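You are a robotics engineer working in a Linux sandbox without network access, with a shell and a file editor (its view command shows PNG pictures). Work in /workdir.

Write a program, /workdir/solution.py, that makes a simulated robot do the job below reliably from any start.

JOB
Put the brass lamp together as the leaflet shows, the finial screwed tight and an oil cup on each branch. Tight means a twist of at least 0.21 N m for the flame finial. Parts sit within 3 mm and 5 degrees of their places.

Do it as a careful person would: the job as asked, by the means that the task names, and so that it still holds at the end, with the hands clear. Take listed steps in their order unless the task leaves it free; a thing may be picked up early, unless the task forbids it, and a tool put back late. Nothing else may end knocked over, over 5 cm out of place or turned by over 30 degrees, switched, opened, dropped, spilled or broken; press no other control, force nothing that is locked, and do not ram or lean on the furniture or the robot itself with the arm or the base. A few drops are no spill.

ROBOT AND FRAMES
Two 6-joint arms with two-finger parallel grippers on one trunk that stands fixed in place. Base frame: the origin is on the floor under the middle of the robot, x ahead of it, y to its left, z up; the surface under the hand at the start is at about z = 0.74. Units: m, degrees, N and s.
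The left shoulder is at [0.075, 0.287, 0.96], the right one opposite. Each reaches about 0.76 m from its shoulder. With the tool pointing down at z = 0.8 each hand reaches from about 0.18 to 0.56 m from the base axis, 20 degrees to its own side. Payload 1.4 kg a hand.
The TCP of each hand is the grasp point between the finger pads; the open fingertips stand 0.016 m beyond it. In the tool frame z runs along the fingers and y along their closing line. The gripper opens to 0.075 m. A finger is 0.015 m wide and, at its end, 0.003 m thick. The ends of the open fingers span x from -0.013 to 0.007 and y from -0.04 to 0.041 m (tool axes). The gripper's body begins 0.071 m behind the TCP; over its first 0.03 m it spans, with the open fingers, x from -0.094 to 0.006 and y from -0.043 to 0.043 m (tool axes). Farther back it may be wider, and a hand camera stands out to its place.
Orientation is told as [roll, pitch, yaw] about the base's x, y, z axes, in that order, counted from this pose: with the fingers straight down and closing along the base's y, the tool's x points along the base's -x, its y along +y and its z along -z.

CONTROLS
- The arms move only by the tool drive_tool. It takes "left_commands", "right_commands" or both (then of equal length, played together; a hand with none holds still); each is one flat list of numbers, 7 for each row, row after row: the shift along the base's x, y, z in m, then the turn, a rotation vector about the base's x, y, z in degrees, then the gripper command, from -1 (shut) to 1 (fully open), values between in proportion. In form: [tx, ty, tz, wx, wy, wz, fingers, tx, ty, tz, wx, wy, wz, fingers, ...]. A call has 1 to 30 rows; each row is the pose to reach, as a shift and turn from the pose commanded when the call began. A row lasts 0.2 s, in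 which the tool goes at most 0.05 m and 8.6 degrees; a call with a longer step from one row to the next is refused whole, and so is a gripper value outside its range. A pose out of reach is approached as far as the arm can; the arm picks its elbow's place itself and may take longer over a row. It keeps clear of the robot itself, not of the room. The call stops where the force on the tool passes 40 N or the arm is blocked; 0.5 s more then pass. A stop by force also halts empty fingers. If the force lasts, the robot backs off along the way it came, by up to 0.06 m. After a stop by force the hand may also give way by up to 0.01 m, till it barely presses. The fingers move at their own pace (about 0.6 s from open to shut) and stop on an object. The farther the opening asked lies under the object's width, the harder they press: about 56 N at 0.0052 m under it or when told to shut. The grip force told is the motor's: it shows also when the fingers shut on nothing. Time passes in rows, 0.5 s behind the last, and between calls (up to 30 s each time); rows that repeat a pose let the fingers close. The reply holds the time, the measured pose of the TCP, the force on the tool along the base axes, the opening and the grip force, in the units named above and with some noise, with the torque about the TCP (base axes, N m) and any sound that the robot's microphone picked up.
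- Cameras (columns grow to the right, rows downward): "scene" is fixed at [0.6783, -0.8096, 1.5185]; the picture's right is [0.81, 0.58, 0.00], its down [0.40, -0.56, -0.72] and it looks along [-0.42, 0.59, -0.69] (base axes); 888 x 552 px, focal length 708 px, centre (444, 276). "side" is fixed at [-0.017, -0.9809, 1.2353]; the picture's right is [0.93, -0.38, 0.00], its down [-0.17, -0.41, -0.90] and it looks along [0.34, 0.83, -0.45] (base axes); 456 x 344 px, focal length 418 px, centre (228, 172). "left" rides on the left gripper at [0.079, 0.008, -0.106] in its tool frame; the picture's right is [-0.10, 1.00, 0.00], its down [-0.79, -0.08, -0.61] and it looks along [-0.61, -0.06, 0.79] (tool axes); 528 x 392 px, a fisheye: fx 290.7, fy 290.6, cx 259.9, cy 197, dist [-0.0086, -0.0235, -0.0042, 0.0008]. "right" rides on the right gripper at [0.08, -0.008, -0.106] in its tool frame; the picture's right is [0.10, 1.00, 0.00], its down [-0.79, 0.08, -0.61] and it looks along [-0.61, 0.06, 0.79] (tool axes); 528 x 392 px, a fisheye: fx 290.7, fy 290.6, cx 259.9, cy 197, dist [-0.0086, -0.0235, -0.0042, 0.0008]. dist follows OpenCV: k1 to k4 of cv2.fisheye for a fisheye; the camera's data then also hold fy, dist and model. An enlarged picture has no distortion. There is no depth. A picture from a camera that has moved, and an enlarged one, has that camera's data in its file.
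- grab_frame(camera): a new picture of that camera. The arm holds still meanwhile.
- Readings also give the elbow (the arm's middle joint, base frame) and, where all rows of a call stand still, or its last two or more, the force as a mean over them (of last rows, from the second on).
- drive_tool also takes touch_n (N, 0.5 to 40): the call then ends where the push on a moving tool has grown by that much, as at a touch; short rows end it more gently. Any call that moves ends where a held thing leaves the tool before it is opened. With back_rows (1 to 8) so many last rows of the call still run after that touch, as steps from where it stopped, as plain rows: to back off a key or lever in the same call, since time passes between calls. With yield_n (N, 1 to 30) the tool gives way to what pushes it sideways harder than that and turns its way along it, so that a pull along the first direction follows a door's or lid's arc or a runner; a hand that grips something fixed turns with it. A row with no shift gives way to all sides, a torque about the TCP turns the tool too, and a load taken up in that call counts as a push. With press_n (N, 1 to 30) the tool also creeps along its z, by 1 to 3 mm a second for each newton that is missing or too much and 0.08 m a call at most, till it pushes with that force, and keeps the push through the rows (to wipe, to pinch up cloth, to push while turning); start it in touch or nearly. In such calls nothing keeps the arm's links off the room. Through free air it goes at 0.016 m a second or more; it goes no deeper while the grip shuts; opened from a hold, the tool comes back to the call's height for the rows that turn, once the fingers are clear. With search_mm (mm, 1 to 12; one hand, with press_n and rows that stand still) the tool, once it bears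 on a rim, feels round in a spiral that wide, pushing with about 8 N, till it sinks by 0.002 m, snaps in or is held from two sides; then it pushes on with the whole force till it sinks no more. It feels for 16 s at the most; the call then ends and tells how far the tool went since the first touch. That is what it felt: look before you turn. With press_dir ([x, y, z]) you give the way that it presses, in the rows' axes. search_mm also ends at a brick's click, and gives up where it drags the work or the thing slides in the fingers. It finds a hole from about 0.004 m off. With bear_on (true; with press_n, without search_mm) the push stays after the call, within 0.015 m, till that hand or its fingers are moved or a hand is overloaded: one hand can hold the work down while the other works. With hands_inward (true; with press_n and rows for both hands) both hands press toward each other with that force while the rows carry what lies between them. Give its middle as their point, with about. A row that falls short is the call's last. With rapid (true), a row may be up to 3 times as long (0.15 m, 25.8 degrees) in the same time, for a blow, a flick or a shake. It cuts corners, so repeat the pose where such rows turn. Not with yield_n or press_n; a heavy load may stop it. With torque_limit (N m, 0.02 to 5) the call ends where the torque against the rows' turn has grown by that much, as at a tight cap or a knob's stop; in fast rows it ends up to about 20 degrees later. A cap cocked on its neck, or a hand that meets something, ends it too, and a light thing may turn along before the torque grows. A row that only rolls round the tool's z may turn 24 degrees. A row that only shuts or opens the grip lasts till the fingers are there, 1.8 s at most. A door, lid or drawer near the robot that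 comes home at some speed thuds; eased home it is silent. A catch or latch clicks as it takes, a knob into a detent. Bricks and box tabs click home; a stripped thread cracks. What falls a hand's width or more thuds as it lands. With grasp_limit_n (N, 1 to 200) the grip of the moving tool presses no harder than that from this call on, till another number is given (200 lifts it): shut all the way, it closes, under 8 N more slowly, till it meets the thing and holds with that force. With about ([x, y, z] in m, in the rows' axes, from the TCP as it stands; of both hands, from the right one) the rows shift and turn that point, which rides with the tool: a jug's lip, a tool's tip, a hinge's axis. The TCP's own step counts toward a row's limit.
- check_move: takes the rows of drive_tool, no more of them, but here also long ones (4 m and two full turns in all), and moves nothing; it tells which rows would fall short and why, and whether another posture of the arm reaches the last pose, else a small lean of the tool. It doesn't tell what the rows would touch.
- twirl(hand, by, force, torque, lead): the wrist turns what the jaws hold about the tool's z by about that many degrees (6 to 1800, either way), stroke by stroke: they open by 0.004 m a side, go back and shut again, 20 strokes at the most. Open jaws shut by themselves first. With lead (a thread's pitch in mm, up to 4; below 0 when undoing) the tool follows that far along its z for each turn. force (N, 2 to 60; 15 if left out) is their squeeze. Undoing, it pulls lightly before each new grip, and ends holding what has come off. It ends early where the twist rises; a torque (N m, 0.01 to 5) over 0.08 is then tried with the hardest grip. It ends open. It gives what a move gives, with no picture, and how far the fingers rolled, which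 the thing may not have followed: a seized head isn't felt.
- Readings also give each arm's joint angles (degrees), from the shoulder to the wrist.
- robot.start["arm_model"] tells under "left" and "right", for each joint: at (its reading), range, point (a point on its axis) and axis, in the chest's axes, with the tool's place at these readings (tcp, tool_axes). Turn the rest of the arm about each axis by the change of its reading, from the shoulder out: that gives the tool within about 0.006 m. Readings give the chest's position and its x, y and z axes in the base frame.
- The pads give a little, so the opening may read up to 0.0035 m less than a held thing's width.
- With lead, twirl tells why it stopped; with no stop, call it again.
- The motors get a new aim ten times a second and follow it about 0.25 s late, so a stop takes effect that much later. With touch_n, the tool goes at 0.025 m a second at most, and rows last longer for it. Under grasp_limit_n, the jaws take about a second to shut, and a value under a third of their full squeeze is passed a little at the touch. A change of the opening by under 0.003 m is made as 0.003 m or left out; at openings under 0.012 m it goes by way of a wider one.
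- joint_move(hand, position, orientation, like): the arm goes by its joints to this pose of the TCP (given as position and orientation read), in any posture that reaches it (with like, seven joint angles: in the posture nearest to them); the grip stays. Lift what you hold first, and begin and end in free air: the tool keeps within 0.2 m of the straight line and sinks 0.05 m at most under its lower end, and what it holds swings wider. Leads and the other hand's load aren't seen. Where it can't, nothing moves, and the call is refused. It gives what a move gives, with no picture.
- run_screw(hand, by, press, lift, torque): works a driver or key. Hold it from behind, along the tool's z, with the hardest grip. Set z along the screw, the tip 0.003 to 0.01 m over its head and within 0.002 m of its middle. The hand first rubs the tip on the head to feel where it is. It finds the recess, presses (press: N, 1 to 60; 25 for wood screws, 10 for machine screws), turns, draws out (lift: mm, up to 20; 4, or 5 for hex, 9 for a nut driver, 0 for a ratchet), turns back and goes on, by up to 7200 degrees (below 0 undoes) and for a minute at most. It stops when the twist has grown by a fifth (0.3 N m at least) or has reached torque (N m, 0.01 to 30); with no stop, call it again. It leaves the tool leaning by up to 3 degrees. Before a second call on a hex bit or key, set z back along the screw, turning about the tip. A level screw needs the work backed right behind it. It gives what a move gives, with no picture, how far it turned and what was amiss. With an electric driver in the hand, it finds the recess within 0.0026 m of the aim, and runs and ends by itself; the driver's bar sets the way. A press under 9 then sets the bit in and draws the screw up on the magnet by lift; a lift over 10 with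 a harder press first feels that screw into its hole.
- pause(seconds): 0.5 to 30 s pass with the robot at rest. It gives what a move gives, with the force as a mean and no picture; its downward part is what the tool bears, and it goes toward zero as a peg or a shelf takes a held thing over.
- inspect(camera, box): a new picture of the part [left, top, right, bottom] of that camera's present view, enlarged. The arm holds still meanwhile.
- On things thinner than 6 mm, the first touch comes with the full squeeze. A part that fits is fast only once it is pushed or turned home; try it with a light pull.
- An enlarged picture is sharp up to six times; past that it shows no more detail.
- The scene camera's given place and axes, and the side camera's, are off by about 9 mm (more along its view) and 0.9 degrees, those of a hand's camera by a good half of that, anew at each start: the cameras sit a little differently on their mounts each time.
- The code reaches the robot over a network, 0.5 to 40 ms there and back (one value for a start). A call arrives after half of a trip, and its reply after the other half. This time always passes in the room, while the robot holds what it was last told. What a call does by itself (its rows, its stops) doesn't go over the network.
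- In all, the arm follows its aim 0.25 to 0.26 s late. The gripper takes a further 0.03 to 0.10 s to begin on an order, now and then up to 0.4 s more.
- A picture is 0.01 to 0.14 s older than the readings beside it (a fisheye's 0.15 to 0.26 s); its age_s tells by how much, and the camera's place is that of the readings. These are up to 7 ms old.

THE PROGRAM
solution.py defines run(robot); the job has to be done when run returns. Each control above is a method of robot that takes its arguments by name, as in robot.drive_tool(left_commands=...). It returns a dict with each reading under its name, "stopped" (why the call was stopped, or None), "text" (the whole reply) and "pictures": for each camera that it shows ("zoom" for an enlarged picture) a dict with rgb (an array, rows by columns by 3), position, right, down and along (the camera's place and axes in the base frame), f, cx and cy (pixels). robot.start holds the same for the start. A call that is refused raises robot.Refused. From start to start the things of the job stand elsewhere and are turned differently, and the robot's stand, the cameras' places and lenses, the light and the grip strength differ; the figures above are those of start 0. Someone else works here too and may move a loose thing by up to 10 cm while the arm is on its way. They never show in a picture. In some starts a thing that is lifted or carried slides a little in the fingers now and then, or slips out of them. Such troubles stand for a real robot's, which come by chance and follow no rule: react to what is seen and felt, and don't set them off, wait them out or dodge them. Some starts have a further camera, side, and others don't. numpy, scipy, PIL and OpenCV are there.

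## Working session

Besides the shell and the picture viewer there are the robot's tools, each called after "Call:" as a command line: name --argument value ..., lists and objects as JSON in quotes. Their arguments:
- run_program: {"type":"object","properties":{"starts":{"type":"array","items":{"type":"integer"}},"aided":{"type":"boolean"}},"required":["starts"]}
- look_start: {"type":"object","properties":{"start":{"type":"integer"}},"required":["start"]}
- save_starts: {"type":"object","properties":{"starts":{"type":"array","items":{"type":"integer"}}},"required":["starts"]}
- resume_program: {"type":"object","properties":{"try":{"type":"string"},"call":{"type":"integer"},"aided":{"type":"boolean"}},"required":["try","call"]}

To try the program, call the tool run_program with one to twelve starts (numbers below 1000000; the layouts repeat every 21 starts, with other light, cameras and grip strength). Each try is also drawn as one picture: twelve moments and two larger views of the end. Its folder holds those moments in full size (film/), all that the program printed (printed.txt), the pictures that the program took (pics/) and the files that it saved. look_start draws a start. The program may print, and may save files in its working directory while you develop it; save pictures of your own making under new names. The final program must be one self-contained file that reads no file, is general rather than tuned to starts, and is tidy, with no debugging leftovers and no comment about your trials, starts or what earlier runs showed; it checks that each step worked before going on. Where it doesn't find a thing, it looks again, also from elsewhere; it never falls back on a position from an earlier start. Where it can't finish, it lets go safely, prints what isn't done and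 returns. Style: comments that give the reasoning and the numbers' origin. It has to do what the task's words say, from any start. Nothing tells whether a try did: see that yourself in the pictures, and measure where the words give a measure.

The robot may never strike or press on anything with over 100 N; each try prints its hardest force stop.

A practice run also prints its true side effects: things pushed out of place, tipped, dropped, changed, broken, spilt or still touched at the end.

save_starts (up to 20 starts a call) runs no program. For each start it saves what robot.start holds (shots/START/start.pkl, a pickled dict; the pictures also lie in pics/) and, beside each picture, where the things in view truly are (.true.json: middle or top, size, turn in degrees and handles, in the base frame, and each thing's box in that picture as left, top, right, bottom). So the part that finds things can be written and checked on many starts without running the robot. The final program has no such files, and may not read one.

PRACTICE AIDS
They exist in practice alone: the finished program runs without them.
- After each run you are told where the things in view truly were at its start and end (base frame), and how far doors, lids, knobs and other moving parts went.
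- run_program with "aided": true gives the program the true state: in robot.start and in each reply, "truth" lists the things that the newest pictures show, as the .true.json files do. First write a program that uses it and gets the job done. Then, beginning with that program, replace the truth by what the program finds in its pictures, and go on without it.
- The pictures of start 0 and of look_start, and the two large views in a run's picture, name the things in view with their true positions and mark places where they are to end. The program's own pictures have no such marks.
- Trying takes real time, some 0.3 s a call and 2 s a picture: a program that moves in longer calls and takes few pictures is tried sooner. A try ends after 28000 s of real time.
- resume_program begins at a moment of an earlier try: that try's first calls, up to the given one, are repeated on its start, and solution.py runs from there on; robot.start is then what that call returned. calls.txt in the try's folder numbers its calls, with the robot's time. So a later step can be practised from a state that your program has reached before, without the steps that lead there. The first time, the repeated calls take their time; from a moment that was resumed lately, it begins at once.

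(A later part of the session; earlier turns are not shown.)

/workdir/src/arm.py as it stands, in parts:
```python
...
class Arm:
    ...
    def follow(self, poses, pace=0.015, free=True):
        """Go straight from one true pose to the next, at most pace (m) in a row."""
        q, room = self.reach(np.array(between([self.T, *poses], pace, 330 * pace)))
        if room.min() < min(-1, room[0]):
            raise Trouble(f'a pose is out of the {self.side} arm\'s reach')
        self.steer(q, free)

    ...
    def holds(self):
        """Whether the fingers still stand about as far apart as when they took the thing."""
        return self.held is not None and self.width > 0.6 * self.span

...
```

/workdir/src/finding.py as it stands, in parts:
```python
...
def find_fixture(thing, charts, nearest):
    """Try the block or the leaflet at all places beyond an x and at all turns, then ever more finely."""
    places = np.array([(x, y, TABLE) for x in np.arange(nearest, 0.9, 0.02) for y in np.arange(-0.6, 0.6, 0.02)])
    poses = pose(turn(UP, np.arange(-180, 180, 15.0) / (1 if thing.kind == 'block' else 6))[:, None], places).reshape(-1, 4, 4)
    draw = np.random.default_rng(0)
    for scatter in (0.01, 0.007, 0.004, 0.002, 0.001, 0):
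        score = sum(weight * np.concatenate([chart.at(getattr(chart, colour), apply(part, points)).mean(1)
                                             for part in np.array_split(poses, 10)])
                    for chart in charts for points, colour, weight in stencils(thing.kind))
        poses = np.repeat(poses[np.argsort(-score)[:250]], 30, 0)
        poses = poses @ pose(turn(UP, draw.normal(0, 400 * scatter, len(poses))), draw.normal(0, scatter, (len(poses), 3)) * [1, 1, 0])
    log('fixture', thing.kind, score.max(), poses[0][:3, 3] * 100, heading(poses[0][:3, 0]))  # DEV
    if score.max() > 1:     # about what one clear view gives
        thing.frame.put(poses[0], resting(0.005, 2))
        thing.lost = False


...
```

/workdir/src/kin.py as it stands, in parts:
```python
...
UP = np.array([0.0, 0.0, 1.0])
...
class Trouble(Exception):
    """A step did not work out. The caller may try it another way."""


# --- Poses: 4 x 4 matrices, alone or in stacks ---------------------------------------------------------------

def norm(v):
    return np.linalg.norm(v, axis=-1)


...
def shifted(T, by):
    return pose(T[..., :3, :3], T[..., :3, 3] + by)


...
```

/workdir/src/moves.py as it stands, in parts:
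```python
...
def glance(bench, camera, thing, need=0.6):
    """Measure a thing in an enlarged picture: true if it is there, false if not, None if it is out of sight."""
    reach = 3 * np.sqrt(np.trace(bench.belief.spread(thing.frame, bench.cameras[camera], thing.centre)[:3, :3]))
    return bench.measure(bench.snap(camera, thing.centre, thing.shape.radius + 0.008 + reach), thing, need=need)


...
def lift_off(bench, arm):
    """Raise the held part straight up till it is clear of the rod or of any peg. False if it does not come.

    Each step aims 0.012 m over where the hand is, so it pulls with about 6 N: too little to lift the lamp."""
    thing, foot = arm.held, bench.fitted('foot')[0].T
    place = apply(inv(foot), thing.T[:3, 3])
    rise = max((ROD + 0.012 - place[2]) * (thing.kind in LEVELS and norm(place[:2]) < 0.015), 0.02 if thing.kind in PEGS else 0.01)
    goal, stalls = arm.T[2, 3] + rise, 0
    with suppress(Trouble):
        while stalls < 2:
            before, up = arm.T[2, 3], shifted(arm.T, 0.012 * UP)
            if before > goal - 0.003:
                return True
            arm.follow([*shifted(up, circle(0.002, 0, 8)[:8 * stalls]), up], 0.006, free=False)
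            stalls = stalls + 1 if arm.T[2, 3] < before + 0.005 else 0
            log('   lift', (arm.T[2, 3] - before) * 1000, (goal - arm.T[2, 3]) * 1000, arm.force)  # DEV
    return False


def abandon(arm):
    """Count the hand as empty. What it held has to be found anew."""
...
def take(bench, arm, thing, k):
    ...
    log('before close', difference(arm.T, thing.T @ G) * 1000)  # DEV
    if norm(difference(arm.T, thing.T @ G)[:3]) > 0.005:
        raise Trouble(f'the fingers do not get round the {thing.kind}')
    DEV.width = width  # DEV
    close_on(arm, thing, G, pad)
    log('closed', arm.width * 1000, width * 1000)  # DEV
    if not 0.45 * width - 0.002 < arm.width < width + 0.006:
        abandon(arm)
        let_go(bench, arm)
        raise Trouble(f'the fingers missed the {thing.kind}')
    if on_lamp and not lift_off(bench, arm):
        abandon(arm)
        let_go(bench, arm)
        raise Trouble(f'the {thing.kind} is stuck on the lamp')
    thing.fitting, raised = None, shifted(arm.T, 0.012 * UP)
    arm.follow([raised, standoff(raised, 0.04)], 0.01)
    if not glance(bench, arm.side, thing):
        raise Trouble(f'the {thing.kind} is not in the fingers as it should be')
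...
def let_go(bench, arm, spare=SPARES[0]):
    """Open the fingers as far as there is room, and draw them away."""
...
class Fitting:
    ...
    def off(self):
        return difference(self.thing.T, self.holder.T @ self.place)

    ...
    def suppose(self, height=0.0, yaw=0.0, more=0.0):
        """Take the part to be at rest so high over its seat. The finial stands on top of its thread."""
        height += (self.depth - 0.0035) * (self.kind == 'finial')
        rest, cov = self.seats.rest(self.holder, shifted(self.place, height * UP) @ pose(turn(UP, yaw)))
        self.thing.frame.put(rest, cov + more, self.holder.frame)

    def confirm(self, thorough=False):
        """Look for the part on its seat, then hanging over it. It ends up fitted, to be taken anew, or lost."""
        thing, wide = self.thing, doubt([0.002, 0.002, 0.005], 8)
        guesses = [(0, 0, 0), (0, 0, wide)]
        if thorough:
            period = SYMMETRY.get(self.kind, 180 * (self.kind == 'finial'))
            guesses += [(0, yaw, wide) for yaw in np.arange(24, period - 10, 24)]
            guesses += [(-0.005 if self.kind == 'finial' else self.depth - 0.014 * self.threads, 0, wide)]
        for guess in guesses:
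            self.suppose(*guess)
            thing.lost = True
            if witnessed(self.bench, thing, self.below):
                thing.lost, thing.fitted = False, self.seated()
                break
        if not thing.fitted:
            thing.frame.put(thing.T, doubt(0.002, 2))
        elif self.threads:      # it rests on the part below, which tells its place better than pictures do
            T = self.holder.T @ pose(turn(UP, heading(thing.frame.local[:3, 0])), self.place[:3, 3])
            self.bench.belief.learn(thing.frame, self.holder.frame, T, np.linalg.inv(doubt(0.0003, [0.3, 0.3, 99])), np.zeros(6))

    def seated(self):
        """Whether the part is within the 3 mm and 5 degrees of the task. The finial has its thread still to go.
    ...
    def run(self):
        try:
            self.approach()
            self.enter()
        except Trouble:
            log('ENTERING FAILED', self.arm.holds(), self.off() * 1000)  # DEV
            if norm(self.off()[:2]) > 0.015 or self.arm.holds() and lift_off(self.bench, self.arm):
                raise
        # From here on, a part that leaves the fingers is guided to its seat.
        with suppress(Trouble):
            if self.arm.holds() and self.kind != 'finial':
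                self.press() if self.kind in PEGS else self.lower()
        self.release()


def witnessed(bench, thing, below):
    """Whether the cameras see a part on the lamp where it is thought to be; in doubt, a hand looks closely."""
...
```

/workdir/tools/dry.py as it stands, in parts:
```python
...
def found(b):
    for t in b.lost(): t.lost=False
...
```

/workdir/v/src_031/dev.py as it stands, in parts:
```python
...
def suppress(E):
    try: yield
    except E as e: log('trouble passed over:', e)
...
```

```bash
cd /workdir; cat src/space.py; cat src/belief.py | sed -n 1,95p; cat src/dev.py src/exp.py
```

```text
from arm import *


# --- Keeping clear -------------------------------------------------------------------------------------------

TRUNK = np.array([[-0.2, -0.42, 0.0], [0.125, 0.42, 0.89]])     # corners of the plate that carries the arms
CLEAR = 0.015       # m kept round the hand on free moves: several times the error of a fast move


class Space:
    """Everything that one arm has to keep clear of, as it stands now."""

    def __init__(self, bench, arm, ignore=(), other=True):
        self.arm = arm
        things = [t for t in bench.things if t not in ignore and t is not arm.held]
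        self.tree = cKDTree(np.vstack([bench.clutter] + [t.skin() for t in things]), balanced_tree=False, compact_nodes=False)
        self.other = bench.other(arm).balls() if other else None

    def clearance(self, q, width, load=None, floor=0.0):
        """Least free distance for each posture. Bulky parts of the arm count 5 mm larger than the fingertips.

        load: points of a held thing, in tool axes. floor: how much lower the table counts."""
        centres, radii = self.arm.balls(q, width)
        radii = radii + 0.005 * np.r_[~TIPS, np.ones(len(radii) - len(TIPS))]
        if load is not None:
            centres = np.concatenate([apply(self.arm.posed(q), load), centres], -2)
            radii = np.r_[np.zeros(len(load)), radii]
        small = radii < 0.02
        gap = centres[..., 2] - TABLE + floor - radii
        for mine, far in ((small, 0.035), (~small, 0.09)):
            apart = self.tree.query(centres[..., mine, :], distance_upper_bound=far)[0]
            gap[..., mine] = np.minimum(gap[..., mine], apart - radii[mine])
        gap = gap.min(-1)
        # check_move shows that the robot keeps about 0.04 m from its plate and 0.015 m from its upper arm.
        ends, sizes = centres[..., :-4, :], radii[:-4]
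        outside = np.maximum(np.maximum(TRUNK[0] - ends, ends - TRUNK[1]), 0)
        gap = np.minimum(gap, (norm(outside) - sizes).min(-1) - 0.034)
        hand = np.r_[:len(radii) - 40:5, len(radii) - 40:len(radii) - 12]
        upper = norm(centres[..., hand, None, :] - centres[..., None, -4:, :])
        gap = np.minimum(gap, (upper - radii[hand, None] - radii[-4:]).min((-1, -2)) - 0.01)
        if self.other is not None:
            mine, theirs = ((r > 0.006) | (np.arange(len(r)) % 6 == 0) for r in (radii, self.other[1]))
            apart = norm(centres[..., mine, None, :] - self.other[0][theirs])
            gap = np.minimum(gap, (apart - radii[mine, None] - self.other[1][theirs]).min((-1, -2)) - 0.015)
        return gap

    def route(self, goal, width):
        """Joint angles along a free way to the goal. If need be, it first leads out of the tight ends."""
        start, load = self.arm.q, self.arm.held.load() if self.arm.held else None
        with suppress(Trouble):
            return self.link(start, goal, width, load)
        outward, inward = self.escape(start, width, load), self.escape(goal, width, load)
        return np.vstack([outward, self.link(outward[-1], inward[-1], width, load), inward[::-1]])

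    def escape(self, q, width, load):
        """Small steps from a posture into the open, each the one of many drawn that gains most room."""
        way, draw = [q], np.random.default_rng(0)
        for _ in range(10):
            steps = way[-1] + np.linspace(0, 1, 5)[:, None, None] * draw.normal(0, [1, 1, 1, 2, 2, 3], (80, 6))
            gap = np.minimum(self.clearance(steps, width, load), 2 * CLEAR)
            gain = (gap[-1] - gap[0]) * (gap.min(0) > gap[0] - 0.0005) * (self.arm.reach(self.arm.posed(steps[-1]))[1] > 1)
            if gain.max() > 0.0005:
                way.append(steps[-1, gain.argmax()])
        return np.array(way)

    def link(self, start, goal, width, load):
        """A free way between two postures: direct, or by way of one or two drawn ones."""
        arm = self.arm
        ends = self.clearance(np.array([start, goal]), width, load)
        tips = arm.posed(np.array([start, goal]))[:, :3, 3]

        def leg(a, b):
            return a + np.linspace(0, 1, int(np.abs((b - a) * [1, 1, 1, 0.6, 0.5, 0.4]).max() / 2) + 2)[1:, None] * (b - a)

        def free(a, b):
            # Near an end that is itself tight, the way need only widen with the distance from it.
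            for q in (leg(a, b)[3::4], leg(a, b)):
                if len(q):
                    away = norm(arm.posed(q)[:, None, :3, 3] - tips)
                    need = np.minimum((ends - 0.002 + 0.15 * away).min(1), CLEAR)
                    if (self.clearance(q, width, load) < need).any():
                        return False
            return True

        if free(start, goal):
            return leg(start, goal)
        draw = np.random.default_rng(0)
        for scatter in (8, 16, 28, 45):
            vias = start + draw.uniform(0, 1, (70, 1)) * (goal - start) + draw.normal(0, scatter, (70, 6))
            vias = np.clip(vias - [0, 0.7 * scatter, 0, 0, 0, 0], Q_LOW + 8, Q_HIGH - 8)
            vias = vias[(arm.reach(arm.posed(vias))[1] > 5) & (self.clearance(vias, width, load) > 1.5 * CLEAR)]
            vias = vias[np.argsort(norm(vias - start) + norm(vias - goal))]
            outward, inward = [], []
            for via in vias[:25]:
                out, back = free(start, via), free(via, goal)
                if out and back:
                    return np.vstack([leg(start, via), leg(via, goal)])
                outward, inward = outward + [via] * out, inward + [via] * back
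            for a in outward[:4]:
                for b in inward[:4]:
                    if free(a, b):
                        return np.vstack([leg(start, a), leg(a, b), leg(b, goal)])
        raise Trouble(f'no free way for the {arm.side} arm')

    def way_out(self, T, width, length=0.05):
        """The straight way off a tight place that gains room soonest: its end, and the least room on it."""
        back = -T[:3, 2]
        ways = unit([back, back + 0.4 * UP, back + UP, back + 3 * UP, UP, back * [1, 1, 0]]
                    + [back + 0.4 * sign * T[:3, 0] for sign in (1, -1)])
        steps = length * np.array([0.06, 0.12, 0.2, 0.3, 0.45, 0.7, 1.0])
        poses = shifted(T, ways[:, None] * steps[:, None])
        q, room = self.arm.reach(poses)
        usable = np.minimum.accumulate(room, 1) > min(self.arm.reach(T)[1], 0) - 0.5
        gap = np.where(usable, self.clearance(q, width, floor=0.003), -0.001)
        best = np.argmax(4 * gap.min(1) + np.minimum(gap, CLEAR).mean(1) + 0.01 * usable.mean(1))
        return [T, *poses[best]][usable[best].sum()], gap[best].min()


def travel(bench, arm, T, pace=0.04):
    """Take the arm to a true pose along a free way."""
    goal, room = arm.reach(T)
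    if room < 0:
        raise Trouble(f'a pose is out of the {arm.side} arm\'s reach')
    q = Space(bench, arm).route(goal, arm.width)
    poses, last, rows = forward(arm.side, q)[0], arm.read, []
    for k in range(len(q) - 1):
        step = difference(poses[k + 1], last)
        # Short rows near both ends, where things are close and the arm would cut corners.
        near = min(norm(poses[k, :3, 3] - end[:3, 3]) for end in (arm.read, poses[-1]))
        if max(norm(step[:3]), norm(step[3:]) / 3.2) > min(pace, 0.015 + near / 2):
            rows, last = rows + [k], poses[k]
    arm.steer(q[rows + [-1]])


def withdraw(bench, arm):
    """Draw the hand straight back out of wherever it is."""
    arm.follow([Space(bench, arm).way_out(arm.T, arm.width)[0]], 0.01, free=False)
from models import *


# --- What is known of every pose, and how well ---------------------------------------------------------------

def doubt(shift, degrees, axes=np.eye(3)):
    """Covariance of a pose from its doubts (m, degrees) along the given axes."""
    C = np.zeros((6, 6))
    C[:3, :3] = axes * np.square(shift) @ axes.T
    C[3:, 3:] = axes * np.square(np.radians(degrees)) @ axes.T
    return C


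def lever(r):
    """How the small motion (shift, turn) of one point shows at another, r away on the same body."""
    J = np.eye(6)
    J[:3, 3:] = [[0, r[2], -r[1]], [-r[2], 0, r[0]], [r[1], -r[0], 0]]
    return J


def difference(T, base):
    return np.concatenate([T[:3, 3] - base[:3, 3], rotvec(T[:3, :3] @ base[:3, :3].T)])


def nudged(T, x):
    return pose(rot(x[3:]) @ T[..., :3, :3], T[..., :3, 3] + x[:3])


class Belief:
    """One Kalman filter over the cameras, the arms' errors and the parts.

    A picture only tells where a thing is against its camera. The filter shares each such reading out, so
    that a look at a known part also corrects the arm that carries the camera."""

    def __init__(self):
        self.members, self.cov = [], np.zeros((0, 0))

    def enrol(self, member, size):
        self.members.append(member)
        self.cov = np.pad(self.cov, (0, size))
        return slice(len(self.cov) - size, len(self.cov))

    def against(self, frame, other, at):
        """How the frame moves against the other (or the room) at a point, for each unknown."""
        return frame.motion(at) - (other.motion(at) if other else 0)

    def spread(self, frame, other, at):
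        H = self.against(frame, other, at)
        return H @ self.cov @ H.T

    def learn(self, frame, other, T, A, b):
        """Take in a reading: near the pose T, the frame's log likelihood has slope b and curvature A."""
        seen = inv(other.T) @ T
        moved = np.zeros(len(self.cov))
        for _ in range(3):
            H = self.against(frame, other, frame.T[:3, 3])
            gain = self.cov @ H.T @ np.linalg.inv(np.eye(6) + A @ H @ self.cov @ H.T)
            step = gain @ (b + A @ (difference(other.T @ seen, frame.T) + H @ moved)) - moved
            moved += step
            for member in self.members:
                member.nudge(step[member.index])
        self.cov = self.cov - gain @ A @ H @ self.cov
        self.cov = (self.cov + self.cov.T) / 2


class Frame:
    """A pose that rides on a parent frame, or stands in the room."""

    def __init__(self, belief, T, cov, parent=None):
        self.belief, self.index = belief, belief.enrol(self, 6)
        self.put(T, cov, parent)

    @property
    def T(self):
        return self.parent.T @ self.local if self.parent else self.local

    def axes(self):
        return np.kron(np.eye(2), self.parent.T[:3, :3] if self.parent else np.eye(3))

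    def put(self, T, cov, parent=None):
        """Forget the past: the frame is at T with that doubt, both in base axes."""
        self.parent, self.local = parent, inv(parent.T) @ T if parent else T.copy()
        self.belief.cov[self.index] = self.belief.cov[:, self.index] = 0
        self.loosen(cov)

    def loosen(self, cov):
        self.belief.cov[self.index, self.index] += self.axes().T @ cov @ self.axes()

    def nudge(self, x):
        self.local = nudged(self.local, x)

    def motion(self, at):
        J = self.parent.motion(at) if self.parent else np.zeros((6, len(self.belief.cov)))
        J[:, self.index] = lever(at - self.T[:3, 3]) @ self.axes()
        return J
import os, time, cv2, numpy as np
np.set_printoptions(precision=1, suppress=True, linewidth=170)
class DEV:
    f = None; cap = 1e9; n = 0; calls = 0; on = True; t0 = time.time(); pics = True; dump = False
def log(*a):
    if not DEV.on: return
    if DEV.f is None: DEV.f = open('log.txt', 'w')
    print('%4d' % DEV.calls, *[round(float(x), 2) if isinstance(x, (float, np.floating)) else x for x in a], file=DEV.f, flush=True)
def show(t, name, need):
    if not DEV.on: return
    DEV.n += 1
    d = (t.T[:3, 3] - t.guess[:3, 3]) * 1000
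    log('   fit#%d %s %s q %.2f sur %.0f share %.2f' % (DEV.n, getattr(t.view, 'name', ''), name, t.quality, t.surprise, t.share), d, '' if t.worth >= need else 'REJECTED')
    if DEV.dump==2 and t.view.dist is None and name!='jaws' and t.scale>2500:
        import pickle; os.makedirs('dump',exist_ok=True); v=t.view
        pickle.dump(dict(name=name,png=cv2.imencode('.png',v.rgb)[1],f=v.f,c=v.c,C=t.camera,T=t.T,q=t.quality,cam=v.name,solids=getattr(t.hidden,'solids',None)),open('dump/%04d.pkl'%DEV.n,'wb'))
    if not DEV.pics or not hasattr(t, 'px') or not len(t.px): return
    import copy
    t = copy.copy(t)
    if not t.draw(): return
    t.probe(4); t.match(0)
    c = (t.px.min(0) + t.px.max(0)) / 2; h = np.ptp(t.px, axis=0).max() * .7 + 8; s = 300 / (2 * h)
    im = cv2.warpAffine(t.view.rgb[:, :, ::-1].copy(), np.array([[s, 0, 150 - c[0] * s], [0, s, 150 - c[1] * s]]), (300, 300))
    for p, g, f in zip(t.px, t.gap, t.found):
        ok = f > 0.15 and abs(g) < 1 + 1.6 * t.sigma
        cv2.circle(im, tuple(np.rint(((p - c) * s + 150) * 16).astype(int)), 16, (0, 255, 0) if ok else (255, 0, 255), -1, cv2.LINE_AA, 4)
    os.makedirs('fits', exist_ok=True); cv2.imwrite('fits/%04d.jpg' % DEV.n, im, [cv2.IMWRITE_JPEG_QUALITY, 85])
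def bend(arm, behind, way, n):
    if DEV.on and os.path.exists('log.txt'):
        with open('bend.txt', 'a') as f: print(arm.side, arm.held.kind if arm.holds() else 'none', n, *np.round(np.r_[arm.q, behind, way, arm.droop(arm.q)], 3), file=f)
DEV.bend = bend
from contextlib import contextmanager
@contextmanager
def suppress(E):
    try: yield
    except E as e: log('trouble passed over:', e)
class Counted:
    def __init__(self, robot): self.robot = robot; self.start = robot.start; self.Refused = robot.Refused; self.truth = robot.start.get('truth')
    def __getattr__(self, name):
        def call(**kw):
            if DEV.calls > DEV.cap: DEV.cap = 1e9; raise TimeoutError('call cap')
            r = getattr(self.robot, name)(**kw); DEV.calls += 1; self.last = r
            if 'ound' in r.get('text', ''): log('SOUND', [l for l in r['text'].split('\n') if 'ound' in l])
            return r
        return call
from main import *
import main, sys,os,pickle; sys.path.insert(0,'/workdir/tools')
from sim0 import true_pose, KEY
DEV.on=True
def alltruth(robot):
    seen={}; pics={}
    for c in ('scene','side','left','right'):
        try: r=robot.grab_frame(camera=c)
        except robot.Refused: continue
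        pics.update(r['pictures'])
        for t in r.get('truth',[]): seen[tuple(t['centre'])]=t
    return list(seen.values()),dict(robot.start,pictures=pics)
def compare_truth(b,thing,truth):
    L=[true_pose(t) for t in truth]
    if not L or thing.kind in FIXTURES: return 'at %s %.0f'%(thing.T[:3,3]*100,heading(thing.T[:3,0]))
    k,T=min(L,key=lambda x:norm(apply(x[1],SHAPE[x[0]].centre)-thing.centre))
    per=1 if k in ROUND else SYMMETRY.get(k,360)
    d=(thing.centre-apply(T,SHAPE[k].centre))*1000; yaw=wrapped(heading(thing.T[:3,0])-heading(T[:3,0]),per)
    return '%s d %s yaw %.0f up %s true %s'%('ok' if k==thing.kind and norm(d)<30 else 'WRONG '+k,d,yaw,thing.T[2,:3],T[2,:3])
def found(b,thing,view): log('FOUND',thing.kind,view.name,compare_truth(b,thing,b.robot.last.get('truth',[])))
DEV.found=found
def keep(b,view,*more):
    if not DEV.dump: return
    import gzip
    r=b.robot; b.robot=None; L=b.lenses; b.lenses=None; lens=[a.lens for a in b.arms]; lv=view.levels; view.levels=[]; rgb=view.rgb; view.rgb=cv2.imencode('.png',rgb)[1]
    for a in b.arms: a.lens=None
    for t in b.things: t.shape=t.shapes=None
    os.makedirs('keep',exist_ok=True); pickle.dump((b,view,r.last.get('truth',[]))+more,open('keep/%s%04d.pkl'%('z' if more else 'o',DEV.calls),'wb'))
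    b.robot=r; b.lenses=L; view.levels=lv; view.rgb=rgb; reshape(b)
    for a,l in zip(b.arms,lens): a.lens=l
def reshape(b):
    for a in b.arms: a.working=0.0; a.nudge(0); a.home=home_for(a.side,b.cameras['scene'].T[:3,3])
    for t in b.things: t.shape=SHAPE[t.kind]; t.shapes=[t.shape,SHAPE['rod']] if t.kind=='foot' else [t.shape]
def unkeep(f):
    out=pickle.load(open(f,'rb')); reshape(out[0]); out[1].rgb=cv2.imdecode(out[1].rgb,1); return out
DEV.keep=keep
def setup(robot):
    b=Bench(Counted(robot)); get_ready(b); return b
def audit(b):
    seen={}
    for c in b.cameras:
        for t in b.robot.grab_frame(camera=c).get('truth',[]): seen[tuple(t['centre'])]=t
    for t in b.things: log('AUDIT',t.kind,'LOST' if t.lost else compare_truth(b,t,list(seen.values())))
def save(b,*more):
    r=b.robot; b.robot=None
    pickle.dump((b,)+more,open('ckpt_%d.pkl'%DEV.calls,'wb')); b.robot=r; log('CKPT')
def load(robot,run,call):
    import glob
    out=pickle.load(open(glob.glob('/workdir/runs/%s*/ckpt_%d.pkl'%(run,call))[0],'rb')); b=out[0]
    b.robot=Counted(robot); DEV.calls=call
    reshape(b)
    return out if len(out)>1 else b
def tell(b,*names):
    r=b.robot.grab_frame(camera='scene')
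    for t in r.get('truth',[]):
        if KEY[t['name']] in names: log('TRUE',{k:v for k,v in t.items() if k not in('size','box','handles')})
DEV.save=save
def guarded(f):
    def run(robot):
        import traceback
        try: f(robot)
        except Exception: log('CRASH',traceback.format_exc()[-900:]); print('crash')
        import resource; log('END',time.process_time(),time.time()-DEV.t0,resource.getrusage(0).ru_maxrss>>10)
    return run
```

```bash
cd /workdir; tools/ed <<'E'
sub('kin.py',('''    """A step did not work out. The caller may try it another way."""
''','''    """A step did not work out. The caller may try it another way."""


class Missing(Trouble):
    """A part was looked for from every side and not found."""
'''))
sub('moves.py',
('''    rise = max((ROD + 0.012 - place[2]) * (thing.kind in LEVELS and norm(place[:2]) < 0.015), 0.02 if thing.kind in PEGS else 0.01)
    goal, stalls = arm.T[2, 3] + rise, 0
    with suppress(Trouble):
        while stalls < 2:
            before, up = arm.T[2, 3], shifted(arm.T, 0.012 * UP)
            if before > goal - 0.003:
                return True
            arm.follow(''','''    clear = arm.T[2, 3] + (ROD - place[2] if thing.kind in LEVELS and norm(place[:2]) < 0.015 else -1)
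    goal, stalls = max(clear + 0.009, arm.T[2, 3] + (0.017 if thing.kind in PEGS else 0.007)), 0
    with suppress(Trouble):     # the arm may get no higher
        while stalls < 2 and arm.T[2, 3] < goal:
            before, up = arm.T[2, 3], shifted(arm.T, 0.012 * UP)
            arm.follow('''),
('''arm.force)  # DEV
    return False


def abandon''','''arm.force)  # DEV
    return stalls < 2 and arm.T[2, 3] > clear


def abandon'''),
('''        for guess in guesses:
            self.suppose(*guess)
            thing.lost = True
            if witnessed(self.bench, thing, self.below):
                thing.lost, thing.fitted = False, self.seated()
                break
        if not thing.fitted:''','''        for guess in guesses:
            self.suppose(*guess)
            thing.lost = False      # so that it hides what is behind it
            thing.lost = not witnessed(self.bench, thing, self.below)
            if not thing.lost:
                thing.fitted = self.seated()
                break
        if not thing.fitted:'''),
('''            if norm(self.off()[:2]) > 0.015 or self.arm.holds() and lift_off(self.bench, self.arm):
                raise''','''            astray = norm(self.off()[:2]) > 0.015 or self.off()[2] > self.depth + 0.01
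            if astray or self.arm.holds() and lift_off(self.bench, self.arm):
                raise'''),
('''    let_go(bench, arm)
    thing.lost = not glance(bench, arm.side, thing)''','''    thing.fitting = None
    let_go(bench, arm)
    thing.lost = not glance(bench, arm.side, thing)'''))
sub('finding.py',('''        thing.lost = False
        DEV.found''','''        thing.lost, thing.fitting = False, None
        DEV.found'''))
E
python3 tools/names.py; cat tools/dryall.sh; cat tools/dry.py
```

```text
#!/bin/bash
cd /workdir/tools; export OMP_NUM_THREADS=1 OPENBLAS_NUM_THREADS=1
echo ${@:-$(seq 0 20)} | xargs -n1 -P2 python3 dry.py > ../v/dall.txt 2>&1; sort -n ../v/dall.txt | uniq | tail -25
"""Kinematic dry run: perfect arms, no pictures."""
from sim0 import *
import warnings; warnings.simplefilter("ignore")
import finding, job, exp, dev, moves, turns
from job import *
class Dry:
    Refused=RuntimeError
    def __init__(self,s):
        self.start=pickle.load(open(f'/workdir/shots/{s}/start.pkl','rb')); self.T={a:read_pose(self.start,a) for a in SIDES}; self.w={a:.075 for a in SIDES}; self.n=0
    def check_move(self,**kw): return {}
    def drive_tool(self,**kw):
        self.n+=1; DEV.calls+=1
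        for a in SIDES:
            if a+'_commands' in kw:
                r=np.reshape(kw[a+'_commands'],(-1,7))[-1]; self.T[a]=nudged(self.T[a],np.r_[r[:3],np.radians(r[3:6])])
                self.w[a]=(r[6]+1)*.0375 if r[6]>-1 else DEV.width if 'grasp_limit_n' in kw else self.w[a]*(r[6]>-1 or DEV.b.arms[a=='right'].held is not None)
        out={'stopped':None,'text':''}
        for a in SIDES:
            out.update({a+'_position':self.T[a][:3,3],a+'_orientation':Rotation.from_matrix(self.T[a][:3,:3]@DOWN).as_euler('xyz',degrees=True),a+'_grip_width':self.w[a],a+'_contact_force':[0,0,0],a+'_ft_torque':[0,0,0]})
        return out
Arm.FRICTION=np.zeros(6); Arm.BACKLASH=0; WEIGHT.update({k:0 for k in WEIGHT})
Bench.snap=lambda *a,**k:None
Bench.measure=lambda *a,**k:True
Spanner.run=lambda s:(s.rehearse(),withdraw(s.bench,s.arm),setattr(s.bench,'tight',True),s.finial.frame.put(s.foot.T@s.finial.place,doubt(.001,1),s.foot.frame))
DEV.save=lambda b:None
def found(b):
    for t in b.lost(): t.lost=False
job.find_all=found; job.review=lambda *a:None; job.Chart=lambda *a:None
def fixtures(s):
    f='/workdir/v/fix%d.pkl'%(s%21)
    return pickle.load(open(f,'rb'))
def dry(s):
    b=DEV.b=Bench(Dry(s))
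    for t in truth(s):
        k,T=true_pose(t); b.things.append(Thing(b,k,T,doubt(.001,1))); b.things[-1].fitted=k=='foot'; b.things[-1].lost=False
    v=View(b.robot.start['pictures']['scene']); v.camera=b.cameras['scene']; b.chart=finding.Chart(b,v); b.ground=firm_ground(b,[b.chart])
    for k,T in fixtures(s).items(): b.things.append(Thing(b,k,T,doubt(.001,1))); b.things[-1].lost=False
    for a in b.arms: park(b,a)
    return b
def cheat(b,thing):
    s=seats_for(b,thing.kind); thing.frame.put(s.poses[0],doubt(.001,1),s.holders[0].frame); thing.fitted=True
    for a in b.arms: a.held=None
if __name__=='__main__':
    for s in map(int,sys.argv[1:]) if sys.argv[1:] else range(21):
        DEV.on=True; DEV.f=open('/workdir/v/dry%d.txt'%s,'w'); DEV.calls=0
        b=dry(s); t0=time.time(); end='ok'
        try: assemble(b); end='ok' if not steps_left(b) else 'LEFT '+steps_left(b)[0][0]
        except Trouble as e: end='FAILED %s'%e
        out=[]
        for l in open('/workdir/v/dry%d.txt'%s):
            w=l.split()[1:]
            if w[0]=='PLAN': out.append(w[1][:2]+w[2][:3]+('@'+w[-1] if w[-1]!='0' else ''))
            elif w[0]=='RELAY': out.append('R(%s %s)'%(w[1][:2],w[3][:3]))
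            elif w[0] in('RAKE','FORK'): out.append(w[0].lower())
            elif w[0]=='TROUBLE': out.append('['+' '.join(w[1:6])+']')
        print(s,'%ds'%(time.time()-t0),b.robot.n,end,' '.join(out)[:420],flush=True)
```

```bash
cd /workdir; sed -i 's/s.finial.place,doubt/s.finial.fitting.place,doubt/' tools/dry.py; time tools/dryall.sh 0 4 9 13
```

```text
0 37s 324 ok di0.9 st1.1 ri0.9 sl0.3 br1.9 br2.2 br2.5@-40 fork br1.8 br2.7@-80 fork br1.9 bo0.4 be1.2 fi1.1 cu0.3 cu0.3 cu0.4 cu0.4
4 61s 367 ok R(br 0.0) rake R(br 0.0) rake R(br 0.0) di0.8 st0.4 ri0.9 sl0.4 br0.9 br1.7 br2.2 br2.6@40 fork br1.9 bo0.3 be1.2 fiinf R(fi 1.0) fi1.0 cu0.2 cu0.2 cu0.2 cu2.7 R(cu 1.2) cu1.2
9 77s 344 ok di0.9 st0.3 ri0.9 sl0.4 br0.9 br2.1 br2.8 R(br 1.0) br2.2@-20 fork br1.6 brinf R(br 1.0) br2.5@-100 fork br1.6 bo0.4 be1.1 fi1.7 cu0.2 cu0.2 cu0.3 cu0.5
13 48s 328 ok di0.9 st0.3 ri0.9 sl0.3 br0.8 br1.7 br2.4@40 fork br1.7 brinf R(br 1.1) br2.4@80 fork br1.5 bo0.3 be1.1 fi1.0 cu0.2 cu0.2 cu0.2 cu1.3
real	1m57.791s
user	3m44.018s
sys	0m3.332s
```

```bash
cd /workdir; rm -rf v/src_034; cp -r src v/src_034
```

```text
(no output)
```

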